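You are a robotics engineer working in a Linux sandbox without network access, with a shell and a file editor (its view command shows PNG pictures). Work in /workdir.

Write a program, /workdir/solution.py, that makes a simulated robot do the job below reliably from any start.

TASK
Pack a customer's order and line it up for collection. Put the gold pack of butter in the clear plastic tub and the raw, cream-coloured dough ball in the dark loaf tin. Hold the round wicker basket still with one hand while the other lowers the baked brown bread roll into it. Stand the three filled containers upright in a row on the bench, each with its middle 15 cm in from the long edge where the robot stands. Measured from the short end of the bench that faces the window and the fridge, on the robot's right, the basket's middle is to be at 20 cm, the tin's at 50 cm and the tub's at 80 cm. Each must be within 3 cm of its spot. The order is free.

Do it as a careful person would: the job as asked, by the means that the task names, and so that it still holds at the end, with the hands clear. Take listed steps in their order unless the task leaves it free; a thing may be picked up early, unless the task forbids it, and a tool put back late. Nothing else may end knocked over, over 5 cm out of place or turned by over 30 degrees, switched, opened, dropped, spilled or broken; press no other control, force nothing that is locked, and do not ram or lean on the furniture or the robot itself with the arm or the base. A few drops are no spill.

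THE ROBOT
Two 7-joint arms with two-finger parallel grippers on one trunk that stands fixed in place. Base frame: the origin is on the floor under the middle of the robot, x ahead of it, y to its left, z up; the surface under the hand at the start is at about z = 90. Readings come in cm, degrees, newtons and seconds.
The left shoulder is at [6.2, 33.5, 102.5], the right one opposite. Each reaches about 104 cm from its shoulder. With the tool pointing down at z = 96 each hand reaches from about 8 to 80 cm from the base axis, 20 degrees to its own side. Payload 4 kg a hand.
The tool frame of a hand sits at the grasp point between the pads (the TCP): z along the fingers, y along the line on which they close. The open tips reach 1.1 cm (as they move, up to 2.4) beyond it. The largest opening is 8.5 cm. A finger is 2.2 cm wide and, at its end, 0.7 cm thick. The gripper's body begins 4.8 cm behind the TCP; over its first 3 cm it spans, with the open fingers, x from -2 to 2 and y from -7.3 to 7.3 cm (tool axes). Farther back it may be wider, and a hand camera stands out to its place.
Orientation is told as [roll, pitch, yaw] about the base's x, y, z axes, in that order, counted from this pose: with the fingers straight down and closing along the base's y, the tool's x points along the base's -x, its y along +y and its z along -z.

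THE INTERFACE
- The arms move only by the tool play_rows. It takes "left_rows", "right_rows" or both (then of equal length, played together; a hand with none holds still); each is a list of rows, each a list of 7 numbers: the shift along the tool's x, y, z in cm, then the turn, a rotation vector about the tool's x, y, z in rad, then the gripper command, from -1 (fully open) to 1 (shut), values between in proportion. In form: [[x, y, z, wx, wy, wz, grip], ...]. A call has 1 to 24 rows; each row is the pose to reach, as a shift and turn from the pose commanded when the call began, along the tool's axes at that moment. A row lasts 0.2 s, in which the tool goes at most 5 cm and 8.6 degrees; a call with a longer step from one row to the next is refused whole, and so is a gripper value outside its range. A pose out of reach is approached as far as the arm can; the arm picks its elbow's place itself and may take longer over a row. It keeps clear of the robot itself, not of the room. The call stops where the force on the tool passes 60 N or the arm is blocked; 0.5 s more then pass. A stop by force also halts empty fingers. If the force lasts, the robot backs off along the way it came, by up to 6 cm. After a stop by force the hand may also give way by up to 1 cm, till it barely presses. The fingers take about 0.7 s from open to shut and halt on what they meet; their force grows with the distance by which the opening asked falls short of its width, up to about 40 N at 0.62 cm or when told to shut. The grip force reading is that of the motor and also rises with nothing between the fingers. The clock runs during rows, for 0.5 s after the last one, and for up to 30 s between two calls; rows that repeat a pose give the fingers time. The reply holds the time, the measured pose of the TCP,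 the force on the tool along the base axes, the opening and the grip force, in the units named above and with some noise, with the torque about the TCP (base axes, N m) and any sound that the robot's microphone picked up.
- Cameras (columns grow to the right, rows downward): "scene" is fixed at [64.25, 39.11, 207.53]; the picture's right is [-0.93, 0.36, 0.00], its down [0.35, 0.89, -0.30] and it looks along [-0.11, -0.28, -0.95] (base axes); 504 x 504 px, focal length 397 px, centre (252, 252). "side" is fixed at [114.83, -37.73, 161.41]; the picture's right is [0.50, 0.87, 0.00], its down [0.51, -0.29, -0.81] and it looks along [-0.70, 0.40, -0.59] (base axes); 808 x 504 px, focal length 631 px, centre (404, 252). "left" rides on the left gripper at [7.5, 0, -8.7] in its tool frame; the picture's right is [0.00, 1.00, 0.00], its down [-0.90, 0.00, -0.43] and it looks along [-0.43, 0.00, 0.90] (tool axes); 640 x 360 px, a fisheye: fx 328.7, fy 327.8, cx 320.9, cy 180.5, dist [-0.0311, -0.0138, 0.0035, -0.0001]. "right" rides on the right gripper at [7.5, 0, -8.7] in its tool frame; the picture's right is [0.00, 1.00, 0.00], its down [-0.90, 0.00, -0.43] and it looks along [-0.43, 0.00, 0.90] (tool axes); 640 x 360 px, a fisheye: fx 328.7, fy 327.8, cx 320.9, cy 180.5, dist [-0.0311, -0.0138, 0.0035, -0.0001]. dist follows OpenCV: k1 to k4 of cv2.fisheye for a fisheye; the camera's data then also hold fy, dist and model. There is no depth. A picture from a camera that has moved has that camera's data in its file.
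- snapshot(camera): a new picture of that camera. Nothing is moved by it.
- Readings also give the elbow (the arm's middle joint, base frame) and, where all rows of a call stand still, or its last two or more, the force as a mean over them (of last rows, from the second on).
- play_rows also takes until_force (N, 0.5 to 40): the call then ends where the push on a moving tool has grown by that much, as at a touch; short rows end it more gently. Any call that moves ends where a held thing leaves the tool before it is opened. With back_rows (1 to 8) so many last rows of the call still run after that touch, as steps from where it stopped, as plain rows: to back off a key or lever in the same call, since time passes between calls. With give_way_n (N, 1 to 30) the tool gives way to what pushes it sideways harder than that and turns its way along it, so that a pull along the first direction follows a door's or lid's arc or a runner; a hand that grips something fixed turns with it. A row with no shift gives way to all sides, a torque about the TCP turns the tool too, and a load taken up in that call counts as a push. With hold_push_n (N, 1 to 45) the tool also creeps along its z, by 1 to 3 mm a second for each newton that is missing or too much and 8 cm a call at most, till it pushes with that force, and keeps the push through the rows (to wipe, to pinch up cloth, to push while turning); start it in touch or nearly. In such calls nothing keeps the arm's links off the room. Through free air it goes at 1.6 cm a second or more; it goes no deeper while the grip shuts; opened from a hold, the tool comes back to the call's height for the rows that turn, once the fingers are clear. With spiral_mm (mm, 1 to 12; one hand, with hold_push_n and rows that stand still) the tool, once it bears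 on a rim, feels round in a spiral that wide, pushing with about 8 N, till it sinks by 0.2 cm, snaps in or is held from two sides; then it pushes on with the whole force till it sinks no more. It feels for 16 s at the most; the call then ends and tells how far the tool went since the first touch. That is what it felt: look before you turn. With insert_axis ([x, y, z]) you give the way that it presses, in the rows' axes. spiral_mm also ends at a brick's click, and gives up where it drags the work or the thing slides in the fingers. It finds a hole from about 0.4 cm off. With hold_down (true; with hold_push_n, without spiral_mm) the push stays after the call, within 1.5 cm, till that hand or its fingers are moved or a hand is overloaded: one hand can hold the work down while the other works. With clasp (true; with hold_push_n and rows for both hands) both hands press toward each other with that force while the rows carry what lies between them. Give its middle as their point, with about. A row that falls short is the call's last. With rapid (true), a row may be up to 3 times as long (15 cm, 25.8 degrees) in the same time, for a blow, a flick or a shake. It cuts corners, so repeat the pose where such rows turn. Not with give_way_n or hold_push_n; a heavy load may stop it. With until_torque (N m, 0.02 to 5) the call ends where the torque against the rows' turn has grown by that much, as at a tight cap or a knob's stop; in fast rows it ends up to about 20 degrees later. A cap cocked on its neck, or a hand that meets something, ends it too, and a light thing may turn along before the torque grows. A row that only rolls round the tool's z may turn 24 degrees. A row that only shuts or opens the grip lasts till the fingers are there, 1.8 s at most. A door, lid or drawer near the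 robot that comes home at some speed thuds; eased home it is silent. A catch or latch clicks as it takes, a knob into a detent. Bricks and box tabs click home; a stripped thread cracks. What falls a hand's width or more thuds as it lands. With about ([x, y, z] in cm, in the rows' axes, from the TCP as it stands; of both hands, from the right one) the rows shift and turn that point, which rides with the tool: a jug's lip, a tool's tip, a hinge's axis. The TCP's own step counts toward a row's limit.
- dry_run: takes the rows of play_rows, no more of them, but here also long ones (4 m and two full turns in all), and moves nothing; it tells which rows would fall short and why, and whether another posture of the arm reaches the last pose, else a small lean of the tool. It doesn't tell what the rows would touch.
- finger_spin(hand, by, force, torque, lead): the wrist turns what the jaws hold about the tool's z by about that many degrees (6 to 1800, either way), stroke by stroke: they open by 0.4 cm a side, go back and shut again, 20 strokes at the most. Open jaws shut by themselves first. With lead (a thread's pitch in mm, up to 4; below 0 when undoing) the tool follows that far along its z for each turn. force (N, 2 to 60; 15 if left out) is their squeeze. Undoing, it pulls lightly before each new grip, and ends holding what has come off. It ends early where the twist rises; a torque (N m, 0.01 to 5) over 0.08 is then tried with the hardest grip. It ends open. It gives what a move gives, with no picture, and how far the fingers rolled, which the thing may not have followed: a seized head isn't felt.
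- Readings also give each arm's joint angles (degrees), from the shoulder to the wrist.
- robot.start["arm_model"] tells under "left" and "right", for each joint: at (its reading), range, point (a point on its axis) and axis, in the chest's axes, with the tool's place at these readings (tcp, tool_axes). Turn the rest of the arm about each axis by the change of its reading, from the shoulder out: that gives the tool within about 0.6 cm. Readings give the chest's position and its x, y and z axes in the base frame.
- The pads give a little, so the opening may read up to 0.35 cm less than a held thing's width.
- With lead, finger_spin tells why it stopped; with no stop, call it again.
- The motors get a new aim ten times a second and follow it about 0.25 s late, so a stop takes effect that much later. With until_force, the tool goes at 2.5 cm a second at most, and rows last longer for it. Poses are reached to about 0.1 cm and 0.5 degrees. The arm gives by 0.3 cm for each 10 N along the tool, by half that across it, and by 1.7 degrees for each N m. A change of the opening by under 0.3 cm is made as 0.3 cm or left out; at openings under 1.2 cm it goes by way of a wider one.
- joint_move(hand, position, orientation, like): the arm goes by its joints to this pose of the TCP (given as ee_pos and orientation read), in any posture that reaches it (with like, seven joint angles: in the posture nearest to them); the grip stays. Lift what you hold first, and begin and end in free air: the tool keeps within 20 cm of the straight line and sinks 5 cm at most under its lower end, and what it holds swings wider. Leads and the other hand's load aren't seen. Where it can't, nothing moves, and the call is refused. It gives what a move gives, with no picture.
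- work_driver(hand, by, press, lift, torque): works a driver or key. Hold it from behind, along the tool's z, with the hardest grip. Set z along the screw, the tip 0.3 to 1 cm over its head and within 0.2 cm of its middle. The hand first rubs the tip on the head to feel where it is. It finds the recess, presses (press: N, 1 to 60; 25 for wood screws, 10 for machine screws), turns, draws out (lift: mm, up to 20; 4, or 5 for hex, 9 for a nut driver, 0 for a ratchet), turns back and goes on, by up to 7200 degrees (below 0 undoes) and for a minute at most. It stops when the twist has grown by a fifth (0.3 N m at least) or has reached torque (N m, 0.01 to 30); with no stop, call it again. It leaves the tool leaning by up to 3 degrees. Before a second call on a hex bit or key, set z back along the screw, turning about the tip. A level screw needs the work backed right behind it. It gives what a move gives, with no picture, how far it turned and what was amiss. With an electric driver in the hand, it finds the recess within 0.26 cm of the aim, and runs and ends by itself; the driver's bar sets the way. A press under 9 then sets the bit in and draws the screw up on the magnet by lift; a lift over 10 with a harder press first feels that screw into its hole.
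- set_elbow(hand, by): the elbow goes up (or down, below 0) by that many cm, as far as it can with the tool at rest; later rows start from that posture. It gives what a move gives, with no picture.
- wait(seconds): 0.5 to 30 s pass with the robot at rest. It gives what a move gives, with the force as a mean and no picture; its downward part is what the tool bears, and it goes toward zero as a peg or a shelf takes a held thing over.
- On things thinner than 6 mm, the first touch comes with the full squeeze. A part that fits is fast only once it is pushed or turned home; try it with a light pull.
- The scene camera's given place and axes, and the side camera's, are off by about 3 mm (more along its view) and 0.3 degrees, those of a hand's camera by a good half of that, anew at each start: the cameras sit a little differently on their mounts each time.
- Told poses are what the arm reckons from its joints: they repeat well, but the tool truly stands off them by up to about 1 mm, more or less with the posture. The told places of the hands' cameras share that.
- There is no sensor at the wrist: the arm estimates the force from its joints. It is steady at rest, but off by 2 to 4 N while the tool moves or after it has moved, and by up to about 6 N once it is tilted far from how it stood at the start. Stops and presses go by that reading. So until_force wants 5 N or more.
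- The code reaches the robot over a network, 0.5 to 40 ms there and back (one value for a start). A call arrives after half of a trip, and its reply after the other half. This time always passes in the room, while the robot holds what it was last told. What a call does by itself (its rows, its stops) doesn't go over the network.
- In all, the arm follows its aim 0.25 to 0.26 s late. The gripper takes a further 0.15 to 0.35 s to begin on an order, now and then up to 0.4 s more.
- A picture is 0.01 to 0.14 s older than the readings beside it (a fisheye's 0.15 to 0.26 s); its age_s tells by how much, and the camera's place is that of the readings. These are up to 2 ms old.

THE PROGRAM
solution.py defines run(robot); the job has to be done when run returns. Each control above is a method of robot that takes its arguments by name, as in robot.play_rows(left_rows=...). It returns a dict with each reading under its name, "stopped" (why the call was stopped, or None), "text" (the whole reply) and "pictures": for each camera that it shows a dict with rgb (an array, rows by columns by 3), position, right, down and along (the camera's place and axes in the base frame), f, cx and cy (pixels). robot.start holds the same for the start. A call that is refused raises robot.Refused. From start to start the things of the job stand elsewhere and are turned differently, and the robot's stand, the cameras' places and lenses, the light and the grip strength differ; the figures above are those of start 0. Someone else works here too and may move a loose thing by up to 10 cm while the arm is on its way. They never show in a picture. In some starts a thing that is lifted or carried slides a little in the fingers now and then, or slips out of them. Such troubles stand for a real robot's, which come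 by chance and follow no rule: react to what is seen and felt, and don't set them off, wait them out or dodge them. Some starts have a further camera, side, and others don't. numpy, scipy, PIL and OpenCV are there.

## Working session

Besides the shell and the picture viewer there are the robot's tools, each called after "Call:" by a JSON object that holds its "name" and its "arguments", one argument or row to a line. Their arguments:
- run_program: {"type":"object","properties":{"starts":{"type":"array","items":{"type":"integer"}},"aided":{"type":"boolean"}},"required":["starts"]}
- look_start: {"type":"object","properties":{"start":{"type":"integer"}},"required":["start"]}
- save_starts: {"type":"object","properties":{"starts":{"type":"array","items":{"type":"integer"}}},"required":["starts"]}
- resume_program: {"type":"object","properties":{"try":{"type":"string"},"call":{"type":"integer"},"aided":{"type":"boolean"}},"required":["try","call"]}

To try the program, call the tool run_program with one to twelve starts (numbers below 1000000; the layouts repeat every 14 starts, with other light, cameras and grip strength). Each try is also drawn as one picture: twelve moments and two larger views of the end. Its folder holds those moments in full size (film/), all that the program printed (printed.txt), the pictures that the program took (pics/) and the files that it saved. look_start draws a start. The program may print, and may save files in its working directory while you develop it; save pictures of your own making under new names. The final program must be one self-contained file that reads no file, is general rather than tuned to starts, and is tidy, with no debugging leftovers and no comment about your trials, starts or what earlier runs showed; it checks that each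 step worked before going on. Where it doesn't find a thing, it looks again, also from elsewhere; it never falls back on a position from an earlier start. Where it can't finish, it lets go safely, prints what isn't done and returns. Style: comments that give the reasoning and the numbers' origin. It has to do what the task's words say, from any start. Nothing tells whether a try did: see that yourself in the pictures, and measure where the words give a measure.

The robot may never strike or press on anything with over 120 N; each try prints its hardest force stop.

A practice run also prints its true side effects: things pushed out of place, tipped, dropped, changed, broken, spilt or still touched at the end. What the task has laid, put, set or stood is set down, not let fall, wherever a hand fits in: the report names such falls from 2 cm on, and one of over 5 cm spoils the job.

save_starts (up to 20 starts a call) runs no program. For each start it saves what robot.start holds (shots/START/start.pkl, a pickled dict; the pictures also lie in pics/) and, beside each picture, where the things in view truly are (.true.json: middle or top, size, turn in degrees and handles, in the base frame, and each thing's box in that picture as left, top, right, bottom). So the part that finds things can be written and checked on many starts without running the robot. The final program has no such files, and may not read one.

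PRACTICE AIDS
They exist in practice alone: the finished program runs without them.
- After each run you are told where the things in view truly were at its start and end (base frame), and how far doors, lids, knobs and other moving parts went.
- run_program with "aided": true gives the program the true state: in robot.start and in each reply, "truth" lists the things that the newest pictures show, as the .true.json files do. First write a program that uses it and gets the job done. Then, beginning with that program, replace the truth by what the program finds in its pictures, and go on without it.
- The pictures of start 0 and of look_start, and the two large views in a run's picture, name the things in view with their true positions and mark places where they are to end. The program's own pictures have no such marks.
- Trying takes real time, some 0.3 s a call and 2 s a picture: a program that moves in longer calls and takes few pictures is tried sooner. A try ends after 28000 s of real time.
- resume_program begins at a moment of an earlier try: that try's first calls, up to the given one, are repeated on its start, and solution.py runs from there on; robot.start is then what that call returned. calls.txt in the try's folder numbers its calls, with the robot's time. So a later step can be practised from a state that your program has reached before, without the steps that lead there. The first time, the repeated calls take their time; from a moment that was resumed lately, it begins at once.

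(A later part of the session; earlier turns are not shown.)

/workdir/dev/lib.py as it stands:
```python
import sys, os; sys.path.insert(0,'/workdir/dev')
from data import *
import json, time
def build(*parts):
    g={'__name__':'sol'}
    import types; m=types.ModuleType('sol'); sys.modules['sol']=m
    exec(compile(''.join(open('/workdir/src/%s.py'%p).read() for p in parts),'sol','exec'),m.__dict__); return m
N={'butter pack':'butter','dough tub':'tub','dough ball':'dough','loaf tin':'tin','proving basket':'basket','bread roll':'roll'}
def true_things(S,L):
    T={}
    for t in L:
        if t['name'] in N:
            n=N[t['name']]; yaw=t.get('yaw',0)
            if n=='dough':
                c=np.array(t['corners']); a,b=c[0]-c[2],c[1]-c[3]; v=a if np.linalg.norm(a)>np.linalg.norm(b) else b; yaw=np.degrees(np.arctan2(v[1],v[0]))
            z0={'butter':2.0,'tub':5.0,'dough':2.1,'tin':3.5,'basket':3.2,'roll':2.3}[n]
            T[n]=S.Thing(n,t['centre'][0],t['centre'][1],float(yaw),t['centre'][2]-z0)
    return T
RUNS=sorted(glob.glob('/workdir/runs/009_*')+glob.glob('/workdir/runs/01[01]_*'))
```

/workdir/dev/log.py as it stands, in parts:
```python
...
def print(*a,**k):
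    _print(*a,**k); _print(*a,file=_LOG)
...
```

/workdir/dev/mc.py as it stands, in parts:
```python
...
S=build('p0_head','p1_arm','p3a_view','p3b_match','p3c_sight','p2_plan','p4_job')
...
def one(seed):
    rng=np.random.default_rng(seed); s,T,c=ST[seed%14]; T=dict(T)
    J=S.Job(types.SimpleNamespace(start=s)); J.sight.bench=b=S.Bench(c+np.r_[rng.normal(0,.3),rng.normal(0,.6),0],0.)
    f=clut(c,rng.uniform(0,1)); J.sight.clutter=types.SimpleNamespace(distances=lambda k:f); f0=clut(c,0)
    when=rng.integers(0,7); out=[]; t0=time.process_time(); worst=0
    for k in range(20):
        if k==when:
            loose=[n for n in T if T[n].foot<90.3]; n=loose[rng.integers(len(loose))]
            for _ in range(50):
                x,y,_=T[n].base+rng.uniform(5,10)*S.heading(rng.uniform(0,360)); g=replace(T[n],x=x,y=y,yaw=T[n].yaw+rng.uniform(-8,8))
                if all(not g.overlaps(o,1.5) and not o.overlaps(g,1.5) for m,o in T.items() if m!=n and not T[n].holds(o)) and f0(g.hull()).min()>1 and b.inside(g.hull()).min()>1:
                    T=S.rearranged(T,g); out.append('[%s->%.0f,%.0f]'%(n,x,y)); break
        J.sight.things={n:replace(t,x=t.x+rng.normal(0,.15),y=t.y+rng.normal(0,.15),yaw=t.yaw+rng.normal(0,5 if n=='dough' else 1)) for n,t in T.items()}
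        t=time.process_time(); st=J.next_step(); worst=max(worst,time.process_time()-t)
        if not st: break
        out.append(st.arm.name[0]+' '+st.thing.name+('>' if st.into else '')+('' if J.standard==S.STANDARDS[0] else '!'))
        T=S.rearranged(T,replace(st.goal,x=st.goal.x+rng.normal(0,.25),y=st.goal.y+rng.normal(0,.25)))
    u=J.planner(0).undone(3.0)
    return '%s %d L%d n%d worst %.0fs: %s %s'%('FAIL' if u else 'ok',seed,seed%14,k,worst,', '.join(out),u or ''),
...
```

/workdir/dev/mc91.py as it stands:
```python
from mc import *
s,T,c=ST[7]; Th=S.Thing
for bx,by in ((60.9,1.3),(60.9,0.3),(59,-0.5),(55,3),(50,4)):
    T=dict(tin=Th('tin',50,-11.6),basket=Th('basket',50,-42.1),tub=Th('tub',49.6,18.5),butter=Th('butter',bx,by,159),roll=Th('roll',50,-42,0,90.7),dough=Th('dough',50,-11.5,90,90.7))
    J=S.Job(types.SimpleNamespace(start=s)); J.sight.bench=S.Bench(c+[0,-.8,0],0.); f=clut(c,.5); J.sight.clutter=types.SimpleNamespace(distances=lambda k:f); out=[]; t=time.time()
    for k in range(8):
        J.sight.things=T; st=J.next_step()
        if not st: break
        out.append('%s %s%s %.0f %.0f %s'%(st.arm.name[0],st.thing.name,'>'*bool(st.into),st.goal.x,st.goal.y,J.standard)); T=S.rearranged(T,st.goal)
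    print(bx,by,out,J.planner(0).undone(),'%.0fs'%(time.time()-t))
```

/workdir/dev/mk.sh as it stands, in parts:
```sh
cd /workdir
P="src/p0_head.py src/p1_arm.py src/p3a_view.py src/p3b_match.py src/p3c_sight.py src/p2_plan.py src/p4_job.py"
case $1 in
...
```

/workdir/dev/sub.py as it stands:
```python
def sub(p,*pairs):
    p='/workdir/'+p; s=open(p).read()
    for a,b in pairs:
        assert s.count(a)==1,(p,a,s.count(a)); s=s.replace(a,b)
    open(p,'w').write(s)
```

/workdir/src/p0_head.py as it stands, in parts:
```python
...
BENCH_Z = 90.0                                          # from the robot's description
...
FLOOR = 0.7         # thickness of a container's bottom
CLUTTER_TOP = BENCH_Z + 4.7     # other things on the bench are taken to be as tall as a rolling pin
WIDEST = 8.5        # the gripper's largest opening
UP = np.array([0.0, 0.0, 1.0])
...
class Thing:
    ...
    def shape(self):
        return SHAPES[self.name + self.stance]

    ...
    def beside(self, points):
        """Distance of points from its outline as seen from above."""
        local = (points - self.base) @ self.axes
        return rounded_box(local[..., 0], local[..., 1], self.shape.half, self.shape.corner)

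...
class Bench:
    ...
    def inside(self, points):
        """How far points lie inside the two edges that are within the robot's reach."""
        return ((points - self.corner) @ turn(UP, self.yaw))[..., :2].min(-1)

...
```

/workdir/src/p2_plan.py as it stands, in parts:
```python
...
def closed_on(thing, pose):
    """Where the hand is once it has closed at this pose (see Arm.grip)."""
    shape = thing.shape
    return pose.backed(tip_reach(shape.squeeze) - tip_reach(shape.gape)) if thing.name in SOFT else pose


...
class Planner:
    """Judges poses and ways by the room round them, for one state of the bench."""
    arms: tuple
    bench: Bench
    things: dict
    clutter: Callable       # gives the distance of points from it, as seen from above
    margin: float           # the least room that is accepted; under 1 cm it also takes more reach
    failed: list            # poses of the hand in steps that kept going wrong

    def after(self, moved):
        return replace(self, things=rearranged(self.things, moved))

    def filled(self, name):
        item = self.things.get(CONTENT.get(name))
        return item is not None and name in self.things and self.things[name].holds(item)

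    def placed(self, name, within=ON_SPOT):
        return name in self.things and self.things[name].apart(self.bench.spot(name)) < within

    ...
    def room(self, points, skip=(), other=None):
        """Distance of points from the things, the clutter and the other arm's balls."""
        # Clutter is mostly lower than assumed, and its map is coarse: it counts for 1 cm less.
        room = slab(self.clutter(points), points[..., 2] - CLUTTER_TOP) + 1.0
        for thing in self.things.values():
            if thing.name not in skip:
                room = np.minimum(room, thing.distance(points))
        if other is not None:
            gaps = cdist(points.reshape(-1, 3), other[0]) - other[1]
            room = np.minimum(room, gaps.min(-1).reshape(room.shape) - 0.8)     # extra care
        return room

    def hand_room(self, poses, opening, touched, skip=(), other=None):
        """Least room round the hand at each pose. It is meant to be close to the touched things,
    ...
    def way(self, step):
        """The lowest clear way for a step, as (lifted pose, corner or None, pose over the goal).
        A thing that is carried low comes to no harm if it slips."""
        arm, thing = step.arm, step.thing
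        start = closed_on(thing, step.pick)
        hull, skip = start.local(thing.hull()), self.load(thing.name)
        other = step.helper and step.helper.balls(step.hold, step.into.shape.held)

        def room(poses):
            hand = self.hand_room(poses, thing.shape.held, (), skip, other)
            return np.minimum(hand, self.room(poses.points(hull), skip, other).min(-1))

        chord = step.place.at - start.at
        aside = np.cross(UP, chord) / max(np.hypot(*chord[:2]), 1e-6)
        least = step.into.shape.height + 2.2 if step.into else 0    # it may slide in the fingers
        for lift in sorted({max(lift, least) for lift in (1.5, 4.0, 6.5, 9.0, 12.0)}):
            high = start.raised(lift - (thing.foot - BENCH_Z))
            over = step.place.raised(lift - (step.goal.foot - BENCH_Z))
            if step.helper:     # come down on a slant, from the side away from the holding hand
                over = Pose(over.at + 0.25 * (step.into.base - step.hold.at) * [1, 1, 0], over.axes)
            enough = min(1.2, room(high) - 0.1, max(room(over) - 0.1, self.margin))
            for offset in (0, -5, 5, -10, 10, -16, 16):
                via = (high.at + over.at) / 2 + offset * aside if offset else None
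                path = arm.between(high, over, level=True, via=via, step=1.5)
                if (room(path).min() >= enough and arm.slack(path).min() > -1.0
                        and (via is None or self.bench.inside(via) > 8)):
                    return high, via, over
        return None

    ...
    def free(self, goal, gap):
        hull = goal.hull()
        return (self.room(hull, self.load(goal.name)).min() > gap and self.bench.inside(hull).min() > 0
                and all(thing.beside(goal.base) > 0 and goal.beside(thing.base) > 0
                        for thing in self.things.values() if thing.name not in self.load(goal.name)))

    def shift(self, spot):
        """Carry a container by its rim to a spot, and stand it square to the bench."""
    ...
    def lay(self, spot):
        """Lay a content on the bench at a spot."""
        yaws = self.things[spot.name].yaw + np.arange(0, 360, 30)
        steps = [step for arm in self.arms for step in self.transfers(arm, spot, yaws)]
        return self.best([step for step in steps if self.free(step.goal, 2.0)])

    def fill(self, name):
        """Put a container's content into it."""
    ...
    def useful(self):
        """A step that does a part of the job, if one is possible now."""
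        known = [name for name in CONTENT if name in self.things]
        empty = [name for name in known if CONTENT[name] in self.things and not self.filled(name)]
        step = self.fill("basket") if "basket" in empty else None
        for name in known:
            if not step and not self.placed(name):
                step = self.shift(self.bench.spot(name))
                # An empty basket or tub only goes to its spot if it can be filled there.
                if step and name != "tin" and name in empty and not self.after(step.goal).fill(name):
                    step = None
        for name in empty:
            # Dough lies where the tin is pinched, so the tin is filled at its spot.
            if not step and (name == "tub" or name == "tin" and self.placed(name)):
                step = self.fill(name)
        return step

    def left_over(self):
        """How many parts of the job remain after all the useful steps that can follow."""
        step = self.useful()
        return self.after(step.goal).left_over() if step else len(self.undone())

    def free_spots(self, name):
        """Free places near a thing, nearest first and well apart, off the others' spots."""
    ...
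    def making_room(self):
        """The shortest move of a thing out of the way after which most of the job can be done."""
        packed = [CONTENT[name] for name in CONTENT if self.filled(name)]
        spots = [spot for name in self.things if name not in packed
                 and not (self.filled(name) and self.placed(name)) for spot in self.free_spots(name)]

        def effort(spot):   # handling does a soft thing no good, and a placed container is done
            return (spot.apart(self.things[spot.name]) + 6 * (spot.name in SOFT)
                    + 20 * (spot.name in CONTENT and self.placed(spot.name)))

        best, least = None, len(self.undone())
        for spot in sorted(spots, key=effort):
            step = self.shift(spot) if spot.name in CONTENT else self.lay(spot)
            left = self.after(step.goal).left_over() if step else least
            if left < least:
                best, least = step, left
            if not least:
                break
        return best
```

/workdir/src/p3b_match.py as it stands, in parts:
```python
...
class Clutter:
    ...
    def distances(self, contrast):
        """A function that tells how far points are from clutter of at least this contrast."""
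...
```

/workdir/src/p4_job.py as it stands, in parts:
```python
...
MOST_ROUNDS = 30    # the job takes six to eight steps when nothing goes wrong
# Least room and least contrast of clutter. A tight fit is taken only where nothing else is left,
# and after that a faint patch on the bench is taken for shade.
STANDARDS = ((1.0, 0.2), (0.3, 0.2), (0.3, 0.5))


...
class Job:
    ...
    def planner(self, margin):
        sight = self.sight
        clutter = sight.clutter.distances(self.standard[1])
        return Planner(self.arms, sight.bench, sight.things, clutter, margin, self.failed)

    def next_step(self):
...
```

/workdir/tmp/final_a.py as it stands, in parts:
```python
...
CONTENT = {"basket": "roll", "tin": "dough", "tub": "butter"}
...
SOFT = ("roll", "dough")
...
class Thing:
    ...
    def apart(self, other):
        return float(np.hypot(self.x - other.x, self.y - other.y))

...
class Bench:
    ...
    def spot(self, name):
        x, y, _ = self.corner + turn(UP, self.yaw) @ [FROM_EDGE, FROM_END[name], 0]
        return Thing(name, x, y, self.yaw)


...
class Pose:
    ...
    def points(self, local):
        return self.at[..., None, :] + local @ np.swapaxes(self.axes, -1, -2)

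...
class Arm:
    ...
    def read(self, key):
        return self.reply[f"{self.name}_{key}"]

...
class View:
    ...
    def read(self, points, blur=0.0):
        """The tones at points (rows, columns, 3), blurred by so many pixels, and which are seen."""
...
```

```bash
cd /workdir; python3 - <<'E'
exec(open('dev/sub.py').read())
sub('src/p2_plan.py',('''        step = self.fill("basket") if "basket" in empty else None
''','''        step = None
        for name in empty:      # dough lies where the tin is pinched, so the tin is filled at its spot
            if not step and (name == "basket" or self.placed(name)):
                step = self.fill(name)
'''),('''        for name in empty:
            # Dough lies where the tin is pinched, so the tin is filled at its spot.
            if not step and (name == "tub" or name == "tin" and self.placed(name)):
                step = self.fill(name)
        return step
''','''        if not step and "tub" in empty and not self.placed("tub"):
            step = self.fill("tub")
        return step
'''),('''        spots = [spot for name in self.things if name not in packed
                 and not (self.filled(name) and self.placed(name)) for spot in self.free_spots(name)]
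''','''        spots = [spot for name in self.things if name not in packed for spot in self.free_spots(name)]
'''),('''                    + 20 * (spot.name in CONTENT and self.placed(spot.name)))
''','''                    + 20 * (spot.name in CONTENT and self.placed(spot.name)) * (1 + self.filled(spot.name)))
'''))
sub('src/p2_plan.py',('''            return (spot.apart(self.things[spot.name]) + 6 * (spot.name in SOFT)
                    + 20 * (spot.name in CONTENT and self.placed(spot.name)) * (1 + self.filled(spot.name)))
''','''            done = spot.name in CONTENT and self.placed(spot.name)
            return (spot.apart(self.things[spot.name]) + 6 * (spot.name in SOFT)
                    + 20 * done * (1 + self.filled(spot.name)))
'''))
E
sed -n '/def useful/,$p' src/p2_plan.py; cd dev; export OMP_NUM_THREADS=1 OPENBLAS_NUM_THREADS=1; python3 mc91.py; timeout 540 python3 mc.py 2000 3000 > ../tmp/mc3.txt; wc -l ../tmp/mc3.txt; grep FAIL ../tmp/mc3.txt; awk '{print $4}' ../tmp/mc3.txt | sort | uniq -c; grep '!' ../tmp/mc3.txt | cut -c1-200
```

```text
    def useful(self):
        """A step that does a part of the job, if one is possible now."""
        known = [name for name in CONTENT if name in self.things]
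        empty = [name for name in known if CONTENT[name] in self.things and not self.filled(name)]
        step = None
        for name in empty:      # dough lies where the tin is pinched, so the tin is filled at its spot
            if not step and (name == "basket" or self.placed(name)):
                step = self.fill(name)
        for name in known:
            if not step and not self.placed(name):
                step = self.shift(self.bench.spot(name))
                # An empty basket or tub only goes to its spot if it can be filled there.
                if step and name != "tin" and name in empty and not self.after(step.goal).fill(name):
                    step = None
        if not step and "tub" in empty and not self.placed("tub"):
            step = self.fill("tub")
        return step

    def left_over(self):
        """How many parts of the job remain after all the useful steps that can follow."""
        step = self.useful()
        return self.after(step.goal).left_over() if step else len(self.undone())

    def free_spots(self, name):
        """Free places near a thing, nearest first and well apart, off the others' spots."""
        thing, spots = self.things[name], []
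        others = [self.bench.spot(other) for other in CONTENT if other != name]
        for far in (7, 11, 15, 20, 26):
            for angle in range(0, 360, 30):
                x, y, _ = thing.base + far * heading(angle)
                spot = replace(thing, x=x, y=y, foot=BENCH_Z)
                hull = spot.hull()
                if (self.free(spot, 3.0) and self.bench.inside(hull).min() > 3
                        and all(other.beside(hull).min() > 2.5 for other in others)
                        and all(spot.apart(taken) > 7 for taken in spots)):
                    spots.append(spot)
        return spots

    def making_room(self):
        """The shortest move of a thing out of the way after which most of the job can be done."""
        packed = [CONTENT[name] for name in CONTENT if self.filled(name)]
        spots = [spot for name in self.things if name not in packed for spot in self.free_spots(name)]

        def effort(spot):   # handling does a soft thing no good, and a placed container is done
            done = spot.name in CONTENT and self.placed(spot.name)
            return (spot.apart(self.things[spot.name]) + 6 * (spot.name in SOFT)
                    + 20 * done * (1 + self.filled(spot.name)))

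        best, least = None, len(self.undone())
        for spot in sorted(spots, key=effort):
            step = self.shift(spot) if spot.name in CONTENT else self.lay(spot)
            left = self.after(step.goal).left_over() if step else least
            if left < least:
                best, least = step, left
            if not least:
                break
        return best


60.9 1.3 ['r tin 54 -18 (1.0, 0.2)', 'l butter> 50 18 (1.0, 0.2)', 'r tin 50 -12 (1.0, 0.2)'] [] 1s
60.9 0.3 ['r tin 54 -18 (1.0, 0.2)', 'l butter> 50 18 (1.0, 0.2)', 'r tin 50 -12 (1.0, 0.2)'] [] 1s
59 -0.5 ['r tin 54 -18 (1.0, 0.2)', 'l butter> 50 18 (1.0, 0.2)', 'r tin 50 -12 (1.0, 0.2)'] [] 0s
55 3 ['l tub 50 26 (1.0, 0.2)', 'l butter> 50 26 (1.0, 0.2)', 'l tub 50 18 (1.0, 0.2)'] [] 0s
50 4 ['l tub 50 26 (1.0, 0.2)', 'l butter> 50 26 (1.0, 0.2)', 'l tub 50 18 (1.0, 0.2)'] [] 0s
1000 ../tmp/mc3.txt
FAIL 2471 L7 n5 worst 4s: r basket, r roll>, r tin, r dough>, l tub, [butter->52,3] ['the butter is not in the tub', 'the tub is not on its spot']
FAIL 2655 L9 n4 worst 5s: [butter->58,46], r roll>, r basket, r tin, r dough> ['the butter is not in the tub', 'the tub is not on its spot']
FAIL 2823 L9 n4 worst 5s: r roll>, r basket, r tin, [butter->59,45], r dough> ['the butter is not in the tub', 'the tub is not on its spot']
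FAIL 2834 L6 n4 worst 5s: [butter->42,37], r roll>, r basket, r tin, r dough> ['the butter is not in the tub', 'the tub is not on its spot']
FAIL 2947 L7 n4 worst 3s: r basket, l roll>, [butter->53,18], r tin, r dough> ['the butter is not in the tub', 'the tub is not on its spot']
      4 n4
      1 n5
    543 n6
    419 n7
     33 n8
ok 2073 L1 n6 worst 1s: r roll>, r basket, r tin, r dough>, l tub, [butter->35,45], l butter>! 
ok 2498 L6 n6 worst 1s: r roll>, r basket, r tin, r dough>, [butter->45,36], l butter>!, l tub 
ok 2848 L6 n6 worst 1s: r roll>, r basket, r tin, [butter->45,36], r dough>, l butter>!, l tub 
ok 2863 L7 n7 worst 1s: r basket, [tub->65,24], l roll>, r tin, r dough>, r butter!, l tub, l butter> 
```

```bash
cd /workdir/dev; export OMP_NUM_THREADS=1 OPENBLAS_NUM_THREADS=1; sed -i 's/^    u=J.planner(0).undone(3.0)/    u=J.planner(0).undone(3.0); globals()["LAST"]=J/' mc.py; cat > mcd.py <<'E'
import mc
from mc import *
print(one(int(sys.argv[1]))); J=mc.LAST
for t in J.sight.things.values(): print(t.name,round(t.x,1),round(t.y,1),round(t.yaw))
for m in (1,.3):
    J.standard=(m,*S.STANDARDS[0][1:]); P=J.planner(m)
    print('margin',m,'fill',bool(P.fill('tub')))
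    for n in ('butter','tub'):
        for sp in P.free_spots(n):
            st=P.shift(sp) if n=='tub' else P.lay(sp)
            print('  ',n,round(sp.x),round(sp.y),bool(st),st and P.after(st.goal).left_over())
E
python3 mcd.py 2947
```

```text
("FAIL 2947 L7 n4 worst 3s: r basket, l roll>, [butter->53,18], r tin, r dough> ['the butter is not in the tub', 'the tub is not on its spot']",)
butter 53.5 17.7 158
tub 72.0 17.1 180
dough 50.1 -10.6 94
tin 50.1 -11.0 182
basket 50.4 -41.5 22
roll 50.8 -41.5 5
margin 1 fill False
   tub 78 21 True 2
   tub 72 28 True 2
   tub 85 25 True 2
   tub 80 30 True 2
   tub 95 30 False None
margin 0.3 fill False
   tub 78 21 True 2
   tub 72 28 True 2
   tub 85 25 True 2
   tub 80 30 True 2
   tub 95 30 False None
```

```bash
cd /workdir; python3 - <<'E'
exec(open('dev/sub.py').read())
sub('src/p2_plan.py',('''        for far in (7, 11, 15, 20, 26):
            for angle in range(0, 360, 30):
''','''        gap = 1.5 + 1.5 * self.margin
        for far in (7, 11, 15, 20, 26, 33):
            for angle in range(0, 360, 15):
'''),('''                if (self.free(spot, 3.0) and self.bench.inside(hull).min() > 3
                        and all(other.beside(hull).min() > 2.5 for other in others)
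                        and all(spot.apart(taken) > 7 for taken in spots)):
''','''                if (all(spot.apart(taken) > 6 for taken in spots) and self.free(spot, gap)
                        and all(other.beside(hull).min() > gap for other in others)
                        and self.bench.inside(hull).min() > 3):
'''),('if self.free(step.goal, 2.0)])','if self.free(step.goal, 1.0 + self.margin)])'),
('''    margin: float           # the least''','''    clutter_height: float
    margin: float           # the least'''),
('points[..., 2] - CLUTTER_TOP) + 1.0','points[..., 2] - BENCH_Z - self.clutter_height) + 1.0'),
('''        arm, thing = step.arm, step.thing
        start = closed_on(thing, step.pick)
''','''        arm, thing, wary = step.arm, step.thing, replace(self, clutter_height=TALL_CLUTTER)
        start = closed_on(thing, step.pick)
'''),('''            hand = self.hand_room(poses, thing.shape.held, (), skip, other)
            return np.minimum(hand, self.room(poses.points(hull), skip, other).min(-1))
''','''            hand = wary.hand_room(poses, thing.shape.held, (), skip, other)
            return np.minimum(hand, wary.room(poses.points(hull), skip, other).min(-1))
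'''))
sub('src/p0_head.py',('''CLUTTER_TOP = BENCH_Z + 4.7     # other things on the bench are taken to be as tall as a rolling pin
''','''TALL_CLUTTER = 4.7  # other things on the bench are taken to be as tall as a rolling pin
'''))
sub('src/p4_job.py',('''# Least room and least contrast of clutter. A tight fit is taken only where nothing else is left,
# and after that a faint patch on the bench is taken for shade.
STANDARDS = ((1.0, 0.2), (0.3, 0.2), (0.3, 0.5))
''','''# Least room, least contrast of clutter, and its height. A tight fit is taken only where nothing else
# is left; after that a faint patch is taken for shade, and last the hand feels its way down beside
# clutter that may be as flat as a scraper.
STANDARDS = ((1.0, 0.2, TALL_CLUTTER), (0.3, 0.2, TALL_CLUTTER), (0.3, 0.5, TALL_CLUTTER), (0.3, 0.5, 2.0))
'''),('''        sight = self.sight
        clutter = sight.clutter.distances(self.standard[1])
        return Planner(self.arms, sight.bench, sight.things, clutter, margin, self.failed)
''','''        sight, (_, contrast, height) = self.sight, self.standard
        clutter = sight.clutter.distances(contrast)
        return Planner(self.arms, sight.bench, sight.things, clutter, height, margin, self.failed)
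'''))
E
grep -n CLUTTER_TOP src/*.py; cd dev; export OMP_NUM_THREADS=1 OPENBLAS_NUM_THREADS=1; python3 mc.py - 282 2471 2655 2823 2834 2947;  timeout 480 python3 mc.py 3000 3900 > ../tmp/mc4.txt; wc -l ../tmp/mc4.txt; grep FAIL ../tmp/mc4.txt; awk '{print $4}' ../tmp/mc4.txt | sort | uniq -c; grep '!' ../tmp/mc4.txt | cut -c1-200; awk '{print $6}' ../tmp/mc4.txt | sort -n | uniq -c
```

```text
ok 282 L2 n6 worst 7s: r roll>, r basket, [butter->49,37], r tin, r dough>, l butter>!, l tub 
ok 2471 L7 n7 worst 1s: r basket, r roll>, r tin, r dough>, l butter, [butter->62,5], l tub, l butter> 
ok 2655 L9 n6 worst 9s: [butter->58,46], r roll>, r basket, r tin, r dough>, l tub!, l butter>! 
ok 2823 L9 n6 worst 8s: r roll>, r basket, r tin, [butter->59,45], r dough>, l tub!, l butter>! 
ok 2834 L6 n6 worst 8s: [butter->42,37], r roll>, r basket, r tin, r dough>, l butter>!, l tub 
ok 2947 L7 n7 worst 1s: r basket, l roll>, [butter->53,18], r tin, r dough>, l butter, l tub, l butter> 
900 ../tmp/mc4.txt
      1 n10
      1 n5
    497 n6
    374 n7
     24 n8
      3 n9
ok 3345 L13 n7 worst 2s: l roll>, r basket, [tub->67,28], r tin, r dough>, l tub!, l butter>, l tub 
ok 3775 L9 n6 worst 8s: r roll>, r basket, [butter->59,46], r tin, r dough>, l tub!, l butter>! 
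    400 0s:
    496 1s:
      1 2s:
      1 8s:
      1 11s:
      1 13s:
```

```bash
cd /workdir; ls; ls src dev; wc -l src/*.py; awk 'length>105 {print FILENAME": "FNR}' src/*.py; cat dev/mk.sh; ls runs | tail -8
```

```text
dev
pics
runs
shots
solution.py
src
start0
tmp
dev:
b1.py
b2.py
b3.py
b4.py
base.py
cam.py
data.py
dbg1.py
dg.py
dg2.py
dg3.py
dg4.py
dy.py
e1.py
e2.py
e3.py
e4.py
e5.py
ev.py
f1.py
f2.py
f3.py
f4.py
f5.py
fit0.py
fit1.py
g1.py
g2.py
g3.py
g4.py
g5.py
h1.py
h2.py
j1.py
lib.py
log.py
m1.py
mc.py
mc91.py
mcd.py
mk.sh
off.py
ov.py
ow.py
plan_test.py
rec.py
rep.sh
s1.py
show.py
stub.py
sub.py
t1.py
t2.py
t3.py
t4.py
v1.py
v2.py
v3.py
v4.py

src:
p0_head.py
p1_arm.py
p2_plan.py
p3a_view.py
p3b_match.py
p3c_sight.py
p4_job.py
  209 src/p0_head.py
  251 src/p1_arm.py
  321 src/p2_plan.py
   67 src/p3a_view.py
  305 src/p3b_match.py
  191 src/p3c_sight.py
  185 src/p4_job.py
 1529 total
src/p4_job.py: 9
cd /workdir
P="src/p0_head.py src/p1_arm.py src/p3a_view.py src/p3b_match.py src/p3c_sight.py src/p2_plan.py src/p4_job.py"
case $1 in
 dev) cat $P dev/log.py dev/rec.py $2 > solution.py;;
 final) cat $P > solution.py;;
esac
python3 -c "import ast;ast.parse(open('solution.py').read())"; wc -l solution.py
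020_start86
020_start87
020_start88
020_start89
020_start90
020_start91
020_start92
021_start86
```

```bash
cd /workdir; cat src/p0_head.py src/p1_arm.py
```

```text
"""Pack an order (butter in the tub, dough in the tin, roll in the basket) and line it up.

The program goes round one loop: look at the bench, plan the next step that is possible with room
to spare, look at its things from close by, do the step, and look again. No step relies on an
earlier one having worked, so a thing that was moved or has slipped is simply dealt with anew.

Lengths are in cm, angles in degrees, forces in N, places in the robot's base frame.
"""
from contextlib import suppress
from dataclasses import dataclass, replace
from functools import cache
from typing import Callable

import cv2
import numpy as np
from scipy import ndimage
from scipy.spatial.distance import cdist
from scipy.spatial.transform import Rotation

# ------------------------------------------------------------------------------------------------
# The job and its things
# ------------------------------------------------------------------------------------------------

BENCH_Z = 90.0                                          # from the robot's description
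CONTENT = {"basket": "roll", "tin": "dough", "tub": "butter"}
FROM_END = {"basket": 20.0, "tin": 50.0, "tub": 80.0}   # from the task
FROM_EDGE = 15.0                                        # from the task
ON_SPOT = 1.5       # the task allows 3 cm; the rest is left for errors of the cameras
FLOOR = 0.7         # thickness of a container's bottom
TALL_CLUTTER = 4.7  # other things on the bench are taken to be as tall as a rolling pin
WIDEST = 8.5        # the gripper's largest opening
UP = np.array([0.0, 0.0, 1.0])


@dataclass(frozen=True)
class Shape:
    """A thing's measured body: a rectangle with rounded corners, drawn up to its height."""
    half: tuple         # half length and half width
    corner: float       # radius of the corners
    height: float
    gape: float         # the opening of the fingers to come down on it,
    squeeze: float      # the one that is asked for to hold it,
    release: float      # and the one to let it go
    wall: float = 0.0   # containers: thickness at the rim
    flare: float = 0.0  # containers: slope of the wall
    pinch: float = 0.0  # containers: lean of the fingers at which it hangs level from its rim
    dome: float = 0.0   # soft things: radius by which the upper edge is rounded

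    @property
    def held(self):
        """The opening while it is held."""
        return self.wall or self.squeeze


SHAPES = {
    # A container is pinched by its rim, with 1.15 cm between the rim and each open pad.
    "basket": Shape((8.8, 8.8), 8.8, 6.3, 3.1, 0.0, 3.1, wall=0.8, flare=15, pinch=15),
    "tub": Shape((8.8, 8.1), 3.0, 10.0, 4.0, 0.0, 4.0, wall=1.7, flare=8, pinch=8),
    # The tin's rolled rim is a hinge between the pads; it stops sagging where the outer
    # fingertip meets the wall, some 10 degrees beyond the wall's own slope.
    "tin": Shape((12.5, 6.5), 1.5, 7.0, 3.3, 0.0, 3.3, wall=1.0, flare=13, pinch=22),
    # 0.4 cm less than its width gives about 20 N, eight times its weight. Opened any wider than
    # this to let it go, the finger links would jam in the tub.
    "butter": Shape((5.0, 3.1), 0.2, 4.0, 8.0, 5.8, 6.8),
    "butter on its side": Shape((5.0, 2.0), 0.2, 6.2, 6.5, 3.6, 4.8),   # as it may land if it slips
    "butter on its end": Shape((3.1, 2.0), 0.2, 10.0, 6.5, 3.6, 4.8),
    # These squeezes stay under the 7 N that dent soft food. Dough yields, so it needs more.
    "roll": Shape((4.45, 4.45), 4.45, 5.4, WIDEST, 6.6, WIDEST, dome=3.0),
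    "dough": Shape((4.7, 4.2), 4.2, 4.8, WIDEST, 6.0, WIDEST, dome=2.5),
}
SOFT = ("roll", "dough")
OPAQUE = ("tin", "basket")


def heading(angle):
    """Unit vectors in the bench's plane, as (..., 3)."""
    angle = np.radians(angle)
    return np.stack([np.cos(angle), np.sin(angle), np.zeros_like(angle)], -1)


def turn(axis, angle):
    """Rotation matrices about unit axes."""
    return Rotation.from_rotvec(np.radians(angle)[..., None] * np.asarray(axis)).as_matrix()


def wrap(angle, period=360.0):
    return (angle + period / 2) % period - period / 2


def rounded_box(x, y, half, corner):
    """Signed distance to a rounded rectangle round the origin, negative inside."""
    dx, dy = np.abs(x) - half[0] + corner, np.abs(y) - half[1] + corner
    outside = np.hypot(np.maximum(dx, 0), np.maximum(dy, 0))
    return outside + np.minimum(np.maximum(dx, dy), 0) - corner


def evenly(loop, count):
    """So many rows at even distances along a closed line; its first two columns are x and y."""
    loop = np.vstack([loop, loop[:1]])
    along = np.r_[0, np.cumsum(np.linalg.norm(np.diff(loop[:, :2], axis=0), axis=1))]
    at = np.linspace(0, along[-1], count, endpoint=False)
    return np.stack([np.interp(at, along, column) for column in loop.T], -1)


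def outline(half, corner, spacing):
    """Evenly spaced points on a rounded rectangle and their outward normals."""
    normals = heading(np.concatenate([np.linspace(a, a + 90, 24) for a in (0, 90, 180, 270)]))[:, :2]
    signs = np.repeat([[1, 1], [-1, 1], [-1, -1], [1, -1]], 24, axis=0)
    points = signs * (np.array(half) - corner) + corner * normals
    length = 4 * sum(half) - (8 - 2 * np.pi) * corner
    even = evenly(np.hstack([points, normals]), max(8, round(length / spacing)))
    return even[:, :2], even[:, 2:]


def slab(side, above):
    """Distance to an upright body, from the distances beside it and above it."""
    return (np.hypot(np.maximum(side, 0), np.maximum(above, 0))
            + np.minimum(np.maximum(side, above), 0))


@dataclass(frozen=True)
class Thing:
    name: str
    x: float
    y: float
    yaw: float = 0.0            # direction of its length
    foot: float = BENCH_Z
    stance: str = ""            # where it doesn't lie as usual

    @property
    def shape(self):
        return SHAPES[self.name + self.stance]

    @property
    def base(self):
        return np.array([self.x, self.y, self.foot])

    @property
    def axes(self):
        return turn(UP, self.yaw)

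    def apart(self, other):
        return float(np.hypot(self.x - other.x, self.y - other.y))

    def beside(self, points):
        """Distance of points from its outline as seen from above."""
        local = (points - self.base) @ self.axes
        return rounded_box(local[..., 0], local[..., 1], self.shape.half, self.shape.corner)

    def distance(self, points):
        """Distance of points from its body; a container counts as its wall alone."""
        shape, side, up = self.shape, self.beside(points), points[..., 2] - self.foot
        if not shape.wall:
            return slab(side + shape.dome, up - shape.height + shape.dome) - shape.dome
        sin, cos = np.sin(np.radians(shape.flare)), np.cos(np.radians(shape.flare))
        side, up = side + shape.wall / 2, up - shape.height + shape.wall / 2
        return np.hypot(side * cos - up * sin, np.maximum(side * sin + up * cos, 0)) - shape.wall / 2

    def hull(self):
        """Points round its bottom, its middle and its top."""
        shape = self.shape
        points, normals = outline(shape.half, shape.corner, 2.0)
        taper = np.tan(np.radians(shape.flare)) * shape.height
        rings = [np.c_[points - inset * normals, np.full(len(points), part * shape.height)]
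                 for part, inset in ((0, taper), (0.5, taper / 2), (1, shape.dome * 0.7))]
        return np.vstack(rings) @ self.axes.T + self.base

    def holds(self, item):
        return self.name in CONTENT and self.beside(item.base) < -2.5   # its wall and a bit

    def overlaps(self, other, gap):
        return min(self.beside(other.hull()).min(), other.beside(self.base)) < gap

    def differs(self, other, by):
        """Whether their outlines lie further apart than this, on the whole."""
        points = outline(other.shape.half, other.shape.corner, 1.0)[0]
        gaps = self.beside(other.base + points @ other.axes[:, :2].T)
        gap = max(np.sqrt(np.mean(gaps ** 2)), 0.7 * self.apart(other))     # equal for round things
        return self.stance != other.stance or gap > by


def rearranged(things, moved):
    """The things by name once one of them has moved, together with whatever lies in it."""
    old, result = things.get(moved.name, moved), {**things, moved.name: moved}
    for item in things.values():
        if item.name not in CONTENT and old.holds(item):
            x, y, _ = moved.base + moved.axes @ old.axes.T @ (item.base - old.base)
            result[item.name] = replace(item, x=x, y=y, yaw=item.yaw + moved.yaw - old.yaw)
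    return result


@dataclass(frozen=True)
class Bench:
    corner: np.ndarray      # the near corner on the robot's right
    yaw: float              # direction from the near edge into the bench

    def inside(self, points):
        """How far points lie inside the two edges that are within the robot's reach."""
        return ((points - self.corner) @ turn(UP, self.yaw))[..., :2].min(-1)

    def spot(self, name):
        x, y, _ = self.corner + turn(UP, self.yaw) @ [FROM_EDGE, FROM_END[name], 0]
        return Thing(name, x, y, self.yaw)


class Setback(Exception):
    """A step can't go on as planned; the bench has to be looked at again."""


# ------------------------------------------------------------------------------------------------
# The arms
# ------------------------------------------------------------------------------------------------

UPPER_ARM, FOREARM, HAND = 42.1, 31.4, 30.9     # joint to joint in the robot's arm model
STRAIGHT_DOWN = np.diag([-1.0, 1.0, -1.0])      # the tool's axes at orientation [0, 0, 0]
TRAVEL_Z = BENCH_Z + 16.0       # the fingertips then pass 3.5 cm over the tub, the tallest thing
PADS = 12                       # the first so many of hand_balls() are the finger pads


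@dataclass(frozen=True)
class Pose:
    """Place (..., 3) and axes (..., 3, 3) of a tool; one pose or an array of them."""
    at: np.ndarray
    axes: np.ndarray

    def __getitem__(self, index):
        return Pose(self.at[index], self.axes[index])

    def __len__(self):
        return len(self.at)

    def raised(self, by):
        return Pose(self.at + np.asarray(by)[..., None] * UP, self.axes)

    def backed(self, by):
        return Pose(self.at - np.asarray(by)[..., None] * self.axes[..., 2], self.axes)

    def hover(self):
        """Drawn back along the fingers to the travelling height, and far enough for an overview."""
        return self.backed(np.maximum(13.0, (self.at[..., 2] - TRAVEL_Z) / self.axes[..., 2, 2]))

    def carried(self, start, end):
        """The pose that keeps its hold on a thing which goes from start to end."""
        spin = end.axes @ start.axes.T
        return Pose(end.base + (self.at - start.base) @ spin.T, spin @ self.axes)

    def points(self, local):
        return self.at[..., None, :] + local @ np.swapaxes(self.axes, -1, -2)

    def local(self, points):
        return (points - self.at) @ self.axes


def stacked(poses):
    return Pose(np.stack([pose.at for pose in poses]), np.stack([pose.axes for pose in poses]))


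def pitched(yaw, pitch):
    """Tool axes with both fingers equally high; a positive pitch lowers the camera's side."""
    return turn(UP, yaw) @ turn([0, 1, 0], -np.asarray(pitch)) @ STRAIGHT_DOWN


def tip_reach(opening):
    """How far the fingertips stand beyond the TCP: they swing on 5.7 cm links, 1.1 to 2.4 cm."""
    return np.sqrt(5.7 ** 2 - (opening / 2 - 0.6) ** 2) - 3.27


def hand_balls(opening):
    """Balls (middles, radii) that cover the hand, in tool axes; measured from its outline."""
    tip, pad = tip_reach(opening), opening / 2 + 0.6
    knuckle = np.array([pad + 1.4, tip - 4.7])
    crank = np.array([5.4 + 0.08 * opening, -6.3 - 0.27 * opening])
    sides = (-1, 1)
    balls = [(0.5 * a, b * pad, tip - z, 0.65) for a in sides for b in sides for z in (0.6, 1.8, 3.0)]
    for y, z in np.linspace(knuckle, crank, 3):
        balls += [(0.8 * a, b * y, z, 1.05) for a in sides for b in sides]
    for b in sides:
        balls += [(0, 1.5 * b, -6.8, 2.0),          # palm
                  (7.9, 0.8 * b, -9.7, 1.95),       # camera
                  (5.8, 2.4 * b, -16.5, 2.4),       # housing on the wrist
                  (-4.4, 0, -10.2 + b, 1.75)]       # box opposite the camera
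    balls += [(5, 0, -11.5, 1.5), (0, 0, -12, 3.9)] + [(0, 0, z, 4.8) for z in (-17, -22, -27, -31)]
    balls = np.array(balls, float)
    return balls[:, :3], balls[:, 3]


class Arm:
    """One arm: what it reaches, and its moves in the base frame."""

    def __init__(self, robot, name):
        self.robot, self.name = robot, name
        self.side = 1 if name == "left" else -1
        joints = robot.start["arm_model"][name]["point"]
        self.shoulder = np.array([*joints[0][:2], joints[1][2]]) + robot.start["chest position"]
        self.reply = robot.start
        self.asked = WIDEST
        # At rest the hand is by its shoulder, out of the other's way, and looks over the bench.
        self.rest = Pose(self.shoulder + [24.0, self.side * 4.0, 19.0], pitched(self.side * 35.0, 0))

    def read(self, key):
        return self.reply[f"{self.name}_{key}"]

    @property
    def pose(self):
        axes = Rotation.from_euler("xyz", self.read("orientation"), degrees=True).as_matrix()
        return Pose(np.array(self.read("ee_pos"), float), axes @ STRAIGHT_DOWN)

    def posture(self, pose):
        """With the elbow up: the wrist's bearing and distance, the forearm's direction, and the
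        last joint's twist, counted from the gap in its range."""
        reach = pose.at - HAND * pose.axes[..., 2] - self.shoulder
        far = np.linalg.norm(reach, axis=-1)
        bearing = np.degrees(np.arctan2(reach[..., 1], reach[..., 0]))
        cosine = (far ** 2 + FOREARM ** 2 - UPPER_ARM ** 2) / (2 * far * FOREARM)
        rise = (np.arcsin(reach[..., 2] / far) - np.arccos(np.clip(cosine, -1, 1)))[..., None]
        forearm = np.cos(rise) * heading(bearing) + np.sin(rise) * UP
        hinge = np.cross(forearm, pose.axes[..., 2])
        twist = np.arctan2(-(hinge * pose.axes[..., 0]).sum(-1), (hinge * pose.axes[..., 1]).sum(-1))
        return bearing, far, forearm, self.side * np.degrees(twist) % 360

    def slack(self, pose):
        """Room to the ends of the joints' ranges, as cm at the tool; negative is out of reach.

        The elbow is straight at 73.5 cm and folded at 24 cm, the wrist bends by 117 degrees and
        the last joint stops 5 degrees short of its gap. A margin is kept from each."""
        _, far, forearm, twist = self.posture(pose)
        bend = np.degrees(np.arccos(np.clip((forearm * pose.axes[..., 2]).sum(-1), -1, 1)))
        return np.min([72.0 - far, far - 28.0, (112 - bend) / 3, (bend - 20) / 3,
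                       (160 - np.abs(twist - 180)) / 4], axis=0)

    def balls(self, pose, opening, elbow=None):
        """Balls that cover the hand, the forearm and the upper arm at one pose."""
        middles, radii = hand_balls(opening)
        wrist = pose.at - HAND * pose.axes[:, 2]
        elbow = wrist - FOREARM * self.posture(pose)[2] if elbow is None else elbow
        links = np.vstack([np.linspace(wrist, elbow, 6), np.linspace(elbow, self.shoulder, 7)])
        return np.vstack([pose.points(middles), links]), np.r_[radii, np.full(len(links), 7.0)]

    def yaw_and_lean(self, pose):
        """Split the tool's axes into a yaw, taken the way round that the last joint can go, and a
        lean (rotation vector) that follows it."""
        along = pose.axes[:, 2]
        axis = np.cross(-UP, along)
        lean = axis / max(np.linalg.norm(axis), 1e-9) * np.arccos(np.clip(-along[2], -1, 1))
        across = Rotation.from_rotvec(-lean).apply(pose.axes[:, 1])
        bearing, _, _, twist = self.posture(pose)
        about = bearing + self.side * twist
        return about + wrap(np.degrees(np.arctan2(-across[0], across[1])) - about), lean

    def between(self, start, end, level=False, via=None, step=3.5):
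        """Poses from start to end in steps that a row may take. With level, the lean turns along
        with the yaw, so that a held thing stays as level as it was."""
        (yaw0, lean0), (yaw1, lean1) = self.yaw_and_lean(start), self.yaw_and_lean(end)
        if level:
            lean0, lean1 = turn(UP, -yaw0) @ lean0, turn(UP, -yaw1) @ lean1
        corners = np.array([start.at, (start.at + end.at) / 2 if via is None else via, end.at])
        along = np.r_[0, np.cumsum(np.linalg.norm(np.diff(corners, axis=0), axis=1) + 1e-6)]
        angle = abs(yaw1 - yaw0) + np.degrees(np.linalg.norm(lean1 - lean0))
        count = int(max(along[-1] / step, angle / 7.0)) + 1     # a row may turn by 8.6 degrees
        part = np.arange(1, count + 1) / count
        at = np.stack([np.interp(part * along[-1], along, column) for column in corners.T], -1)
        yaws = turn(UP, yaw0 + part * (yaw1 - yaw0))
        leans = Rotation.from_rotvec(lean0 + part[:, None] * (lean1 - lean0)).as_matrix()
        return Pose(at, (yaws @ leans if level else leans @ yaws) @ STRAIGHT_DOWN)

    def play(self, steps, **options):
        """Play rows of (shift, turn); the reason comes back if the call was stopped."""
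        grip = 1 - 2 * self.asked / WIDEST
        rows = [[*map(float, step), grip] for step in steps]
        try:
            self.reply = self.robot.play_rows(**{f"{self.name}_rows": rows}, **options)
        except self.robot.Refused as refusal:
            return f"a move was refused ({refusal})"
        return self.reply["stopped"]

    def follow(self, path, **options):
        for first in range(0, len(path), 24):       # a call takes 24 rows
            now, part = self.pose, path[first:first + 24]
            turns = Rotation.from_matrix(now.axes.T @ part.axes).as_rotvec()
            steps = np.c_[now.local(part.at), turns]
            # Where the arm fell short, the way on from there is longer than a row may be.
            if np.linalg.norm(steps[0, :3]) > 4.9 or np.linalg.norm(steps[0, 3:]) > 0.148:
                return "the arm fell short"
            stopped = self.play(steps, **options)
            if stopped:
                return stopped
        return None

    def move(self, end, level=False, via=None, step=3.5):
        """Go to a pose through free air, and make sure of being there."""
        for _ in range(3):
            stopped = self.follow(self.between(self.pose, end, level, via, step))
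            if stopped and stopped != "the arm fell short":
                raise Setback(stopped)
            via, now = None, self.pose
            askew = np.degrees(Rotation.from_matrix(now.axes.T @ end.axes).magnitude())
            if np.linalg.norm(now.at - end.at) < 0.8 and askew < 2.5:
                return
        raise Setback(f"the {self.name} hand doesn't get to its pose")

    def feel(self, end, force):
        """Go straight to a pose until something pushes back; gives the distance left to go."""
        stopped = self.follow(self.between(self.pose, end, step=0.9), until_force=force)
        if stopped and "left the tool" in stopped:
            raise Setback(stopped)
        return float(np.linalg.norm(self.pose.at - end.at))

    def grip(self, opening, keep_tips=False):
        """Set the fingers and give them time. With keep_tips the hand draws back by as much as
        the closing fingers lengthen, so that they don't press their thing into the bench."""
        back = tip_reach(opening) - tip_reach(self.asked) if keep_tips else 0.0
        self.asked = opening
        self.play([[0, 0, -back * part, 0, 0, 0] for part in (0.3, 0.7, 1, 1, 1, 1)])
        return self.read("opening")

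    def holding(self):
        """Whether something is between the fingers. Empty ones read up to 0.5 N, and a soft thing
        gives only 1 to 2 N, so a low reading is taken again."""
        for _ in range(3):
            if self.read("finger_force") > 0.7 and self.read("opening") > 0.3:
                return True
            self.reply = self.robot.wait(seconds=0.5)
        return False

    def raise_elbow(self):
        """Bring the elbow to the top, where the plans take it to be; the arm may let it sag inward."""
        with suppress(self.robot.Refused):
            self.reply = self.robot.set_elbow(hand=self.name, by=15)

    def withdraw(self):
        """Draw the empty hand back along its fingers, up to the travelling height."""
        now = self.pose
        if now.at[2] < TRAVEL_Z - 1:
            back = now.backed((now.at[2] - TRAVEL_Z) / now.axes[2, 2])
            self.follow(self.between(now, back, step=2.0))

    def travel(self, end, opening=WIDEST):
        """Take the empty hand over everything on the bench to a pose that is as high."""
        self.withdraw()
        self.asked = opening
        self.move(end)

    def visit(self, end):
        """Travel to a pose where it doesn't matter much if the hand falls short."""
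        if np.linalg.norm(self.pose.at - end.at) > 2:
            with suppress(Setback):
                self.travel(end)

    def retire(self):
        """Go to rest. With the upper arm upright, the first and the third joint lie on one axis and
        can wind up against each other, which costs reach; high over the bench this is undone."""
        self.visit(self.rest)
        angles = self.read("joint angles")
        if abs(angles[0]) > 60 and np.linalg.norm(self.pose.at - self.rest.at) < 2:
            with suppress(self.robot.Refused):
                self.reply = self.robot.joint_move(
                    hand=self.name, position=self.read("ee_pos"), orientation=self.read("orientation"),
                    like=[0, angles[1], 0, angles[3], 0, *angles[5:]])
```

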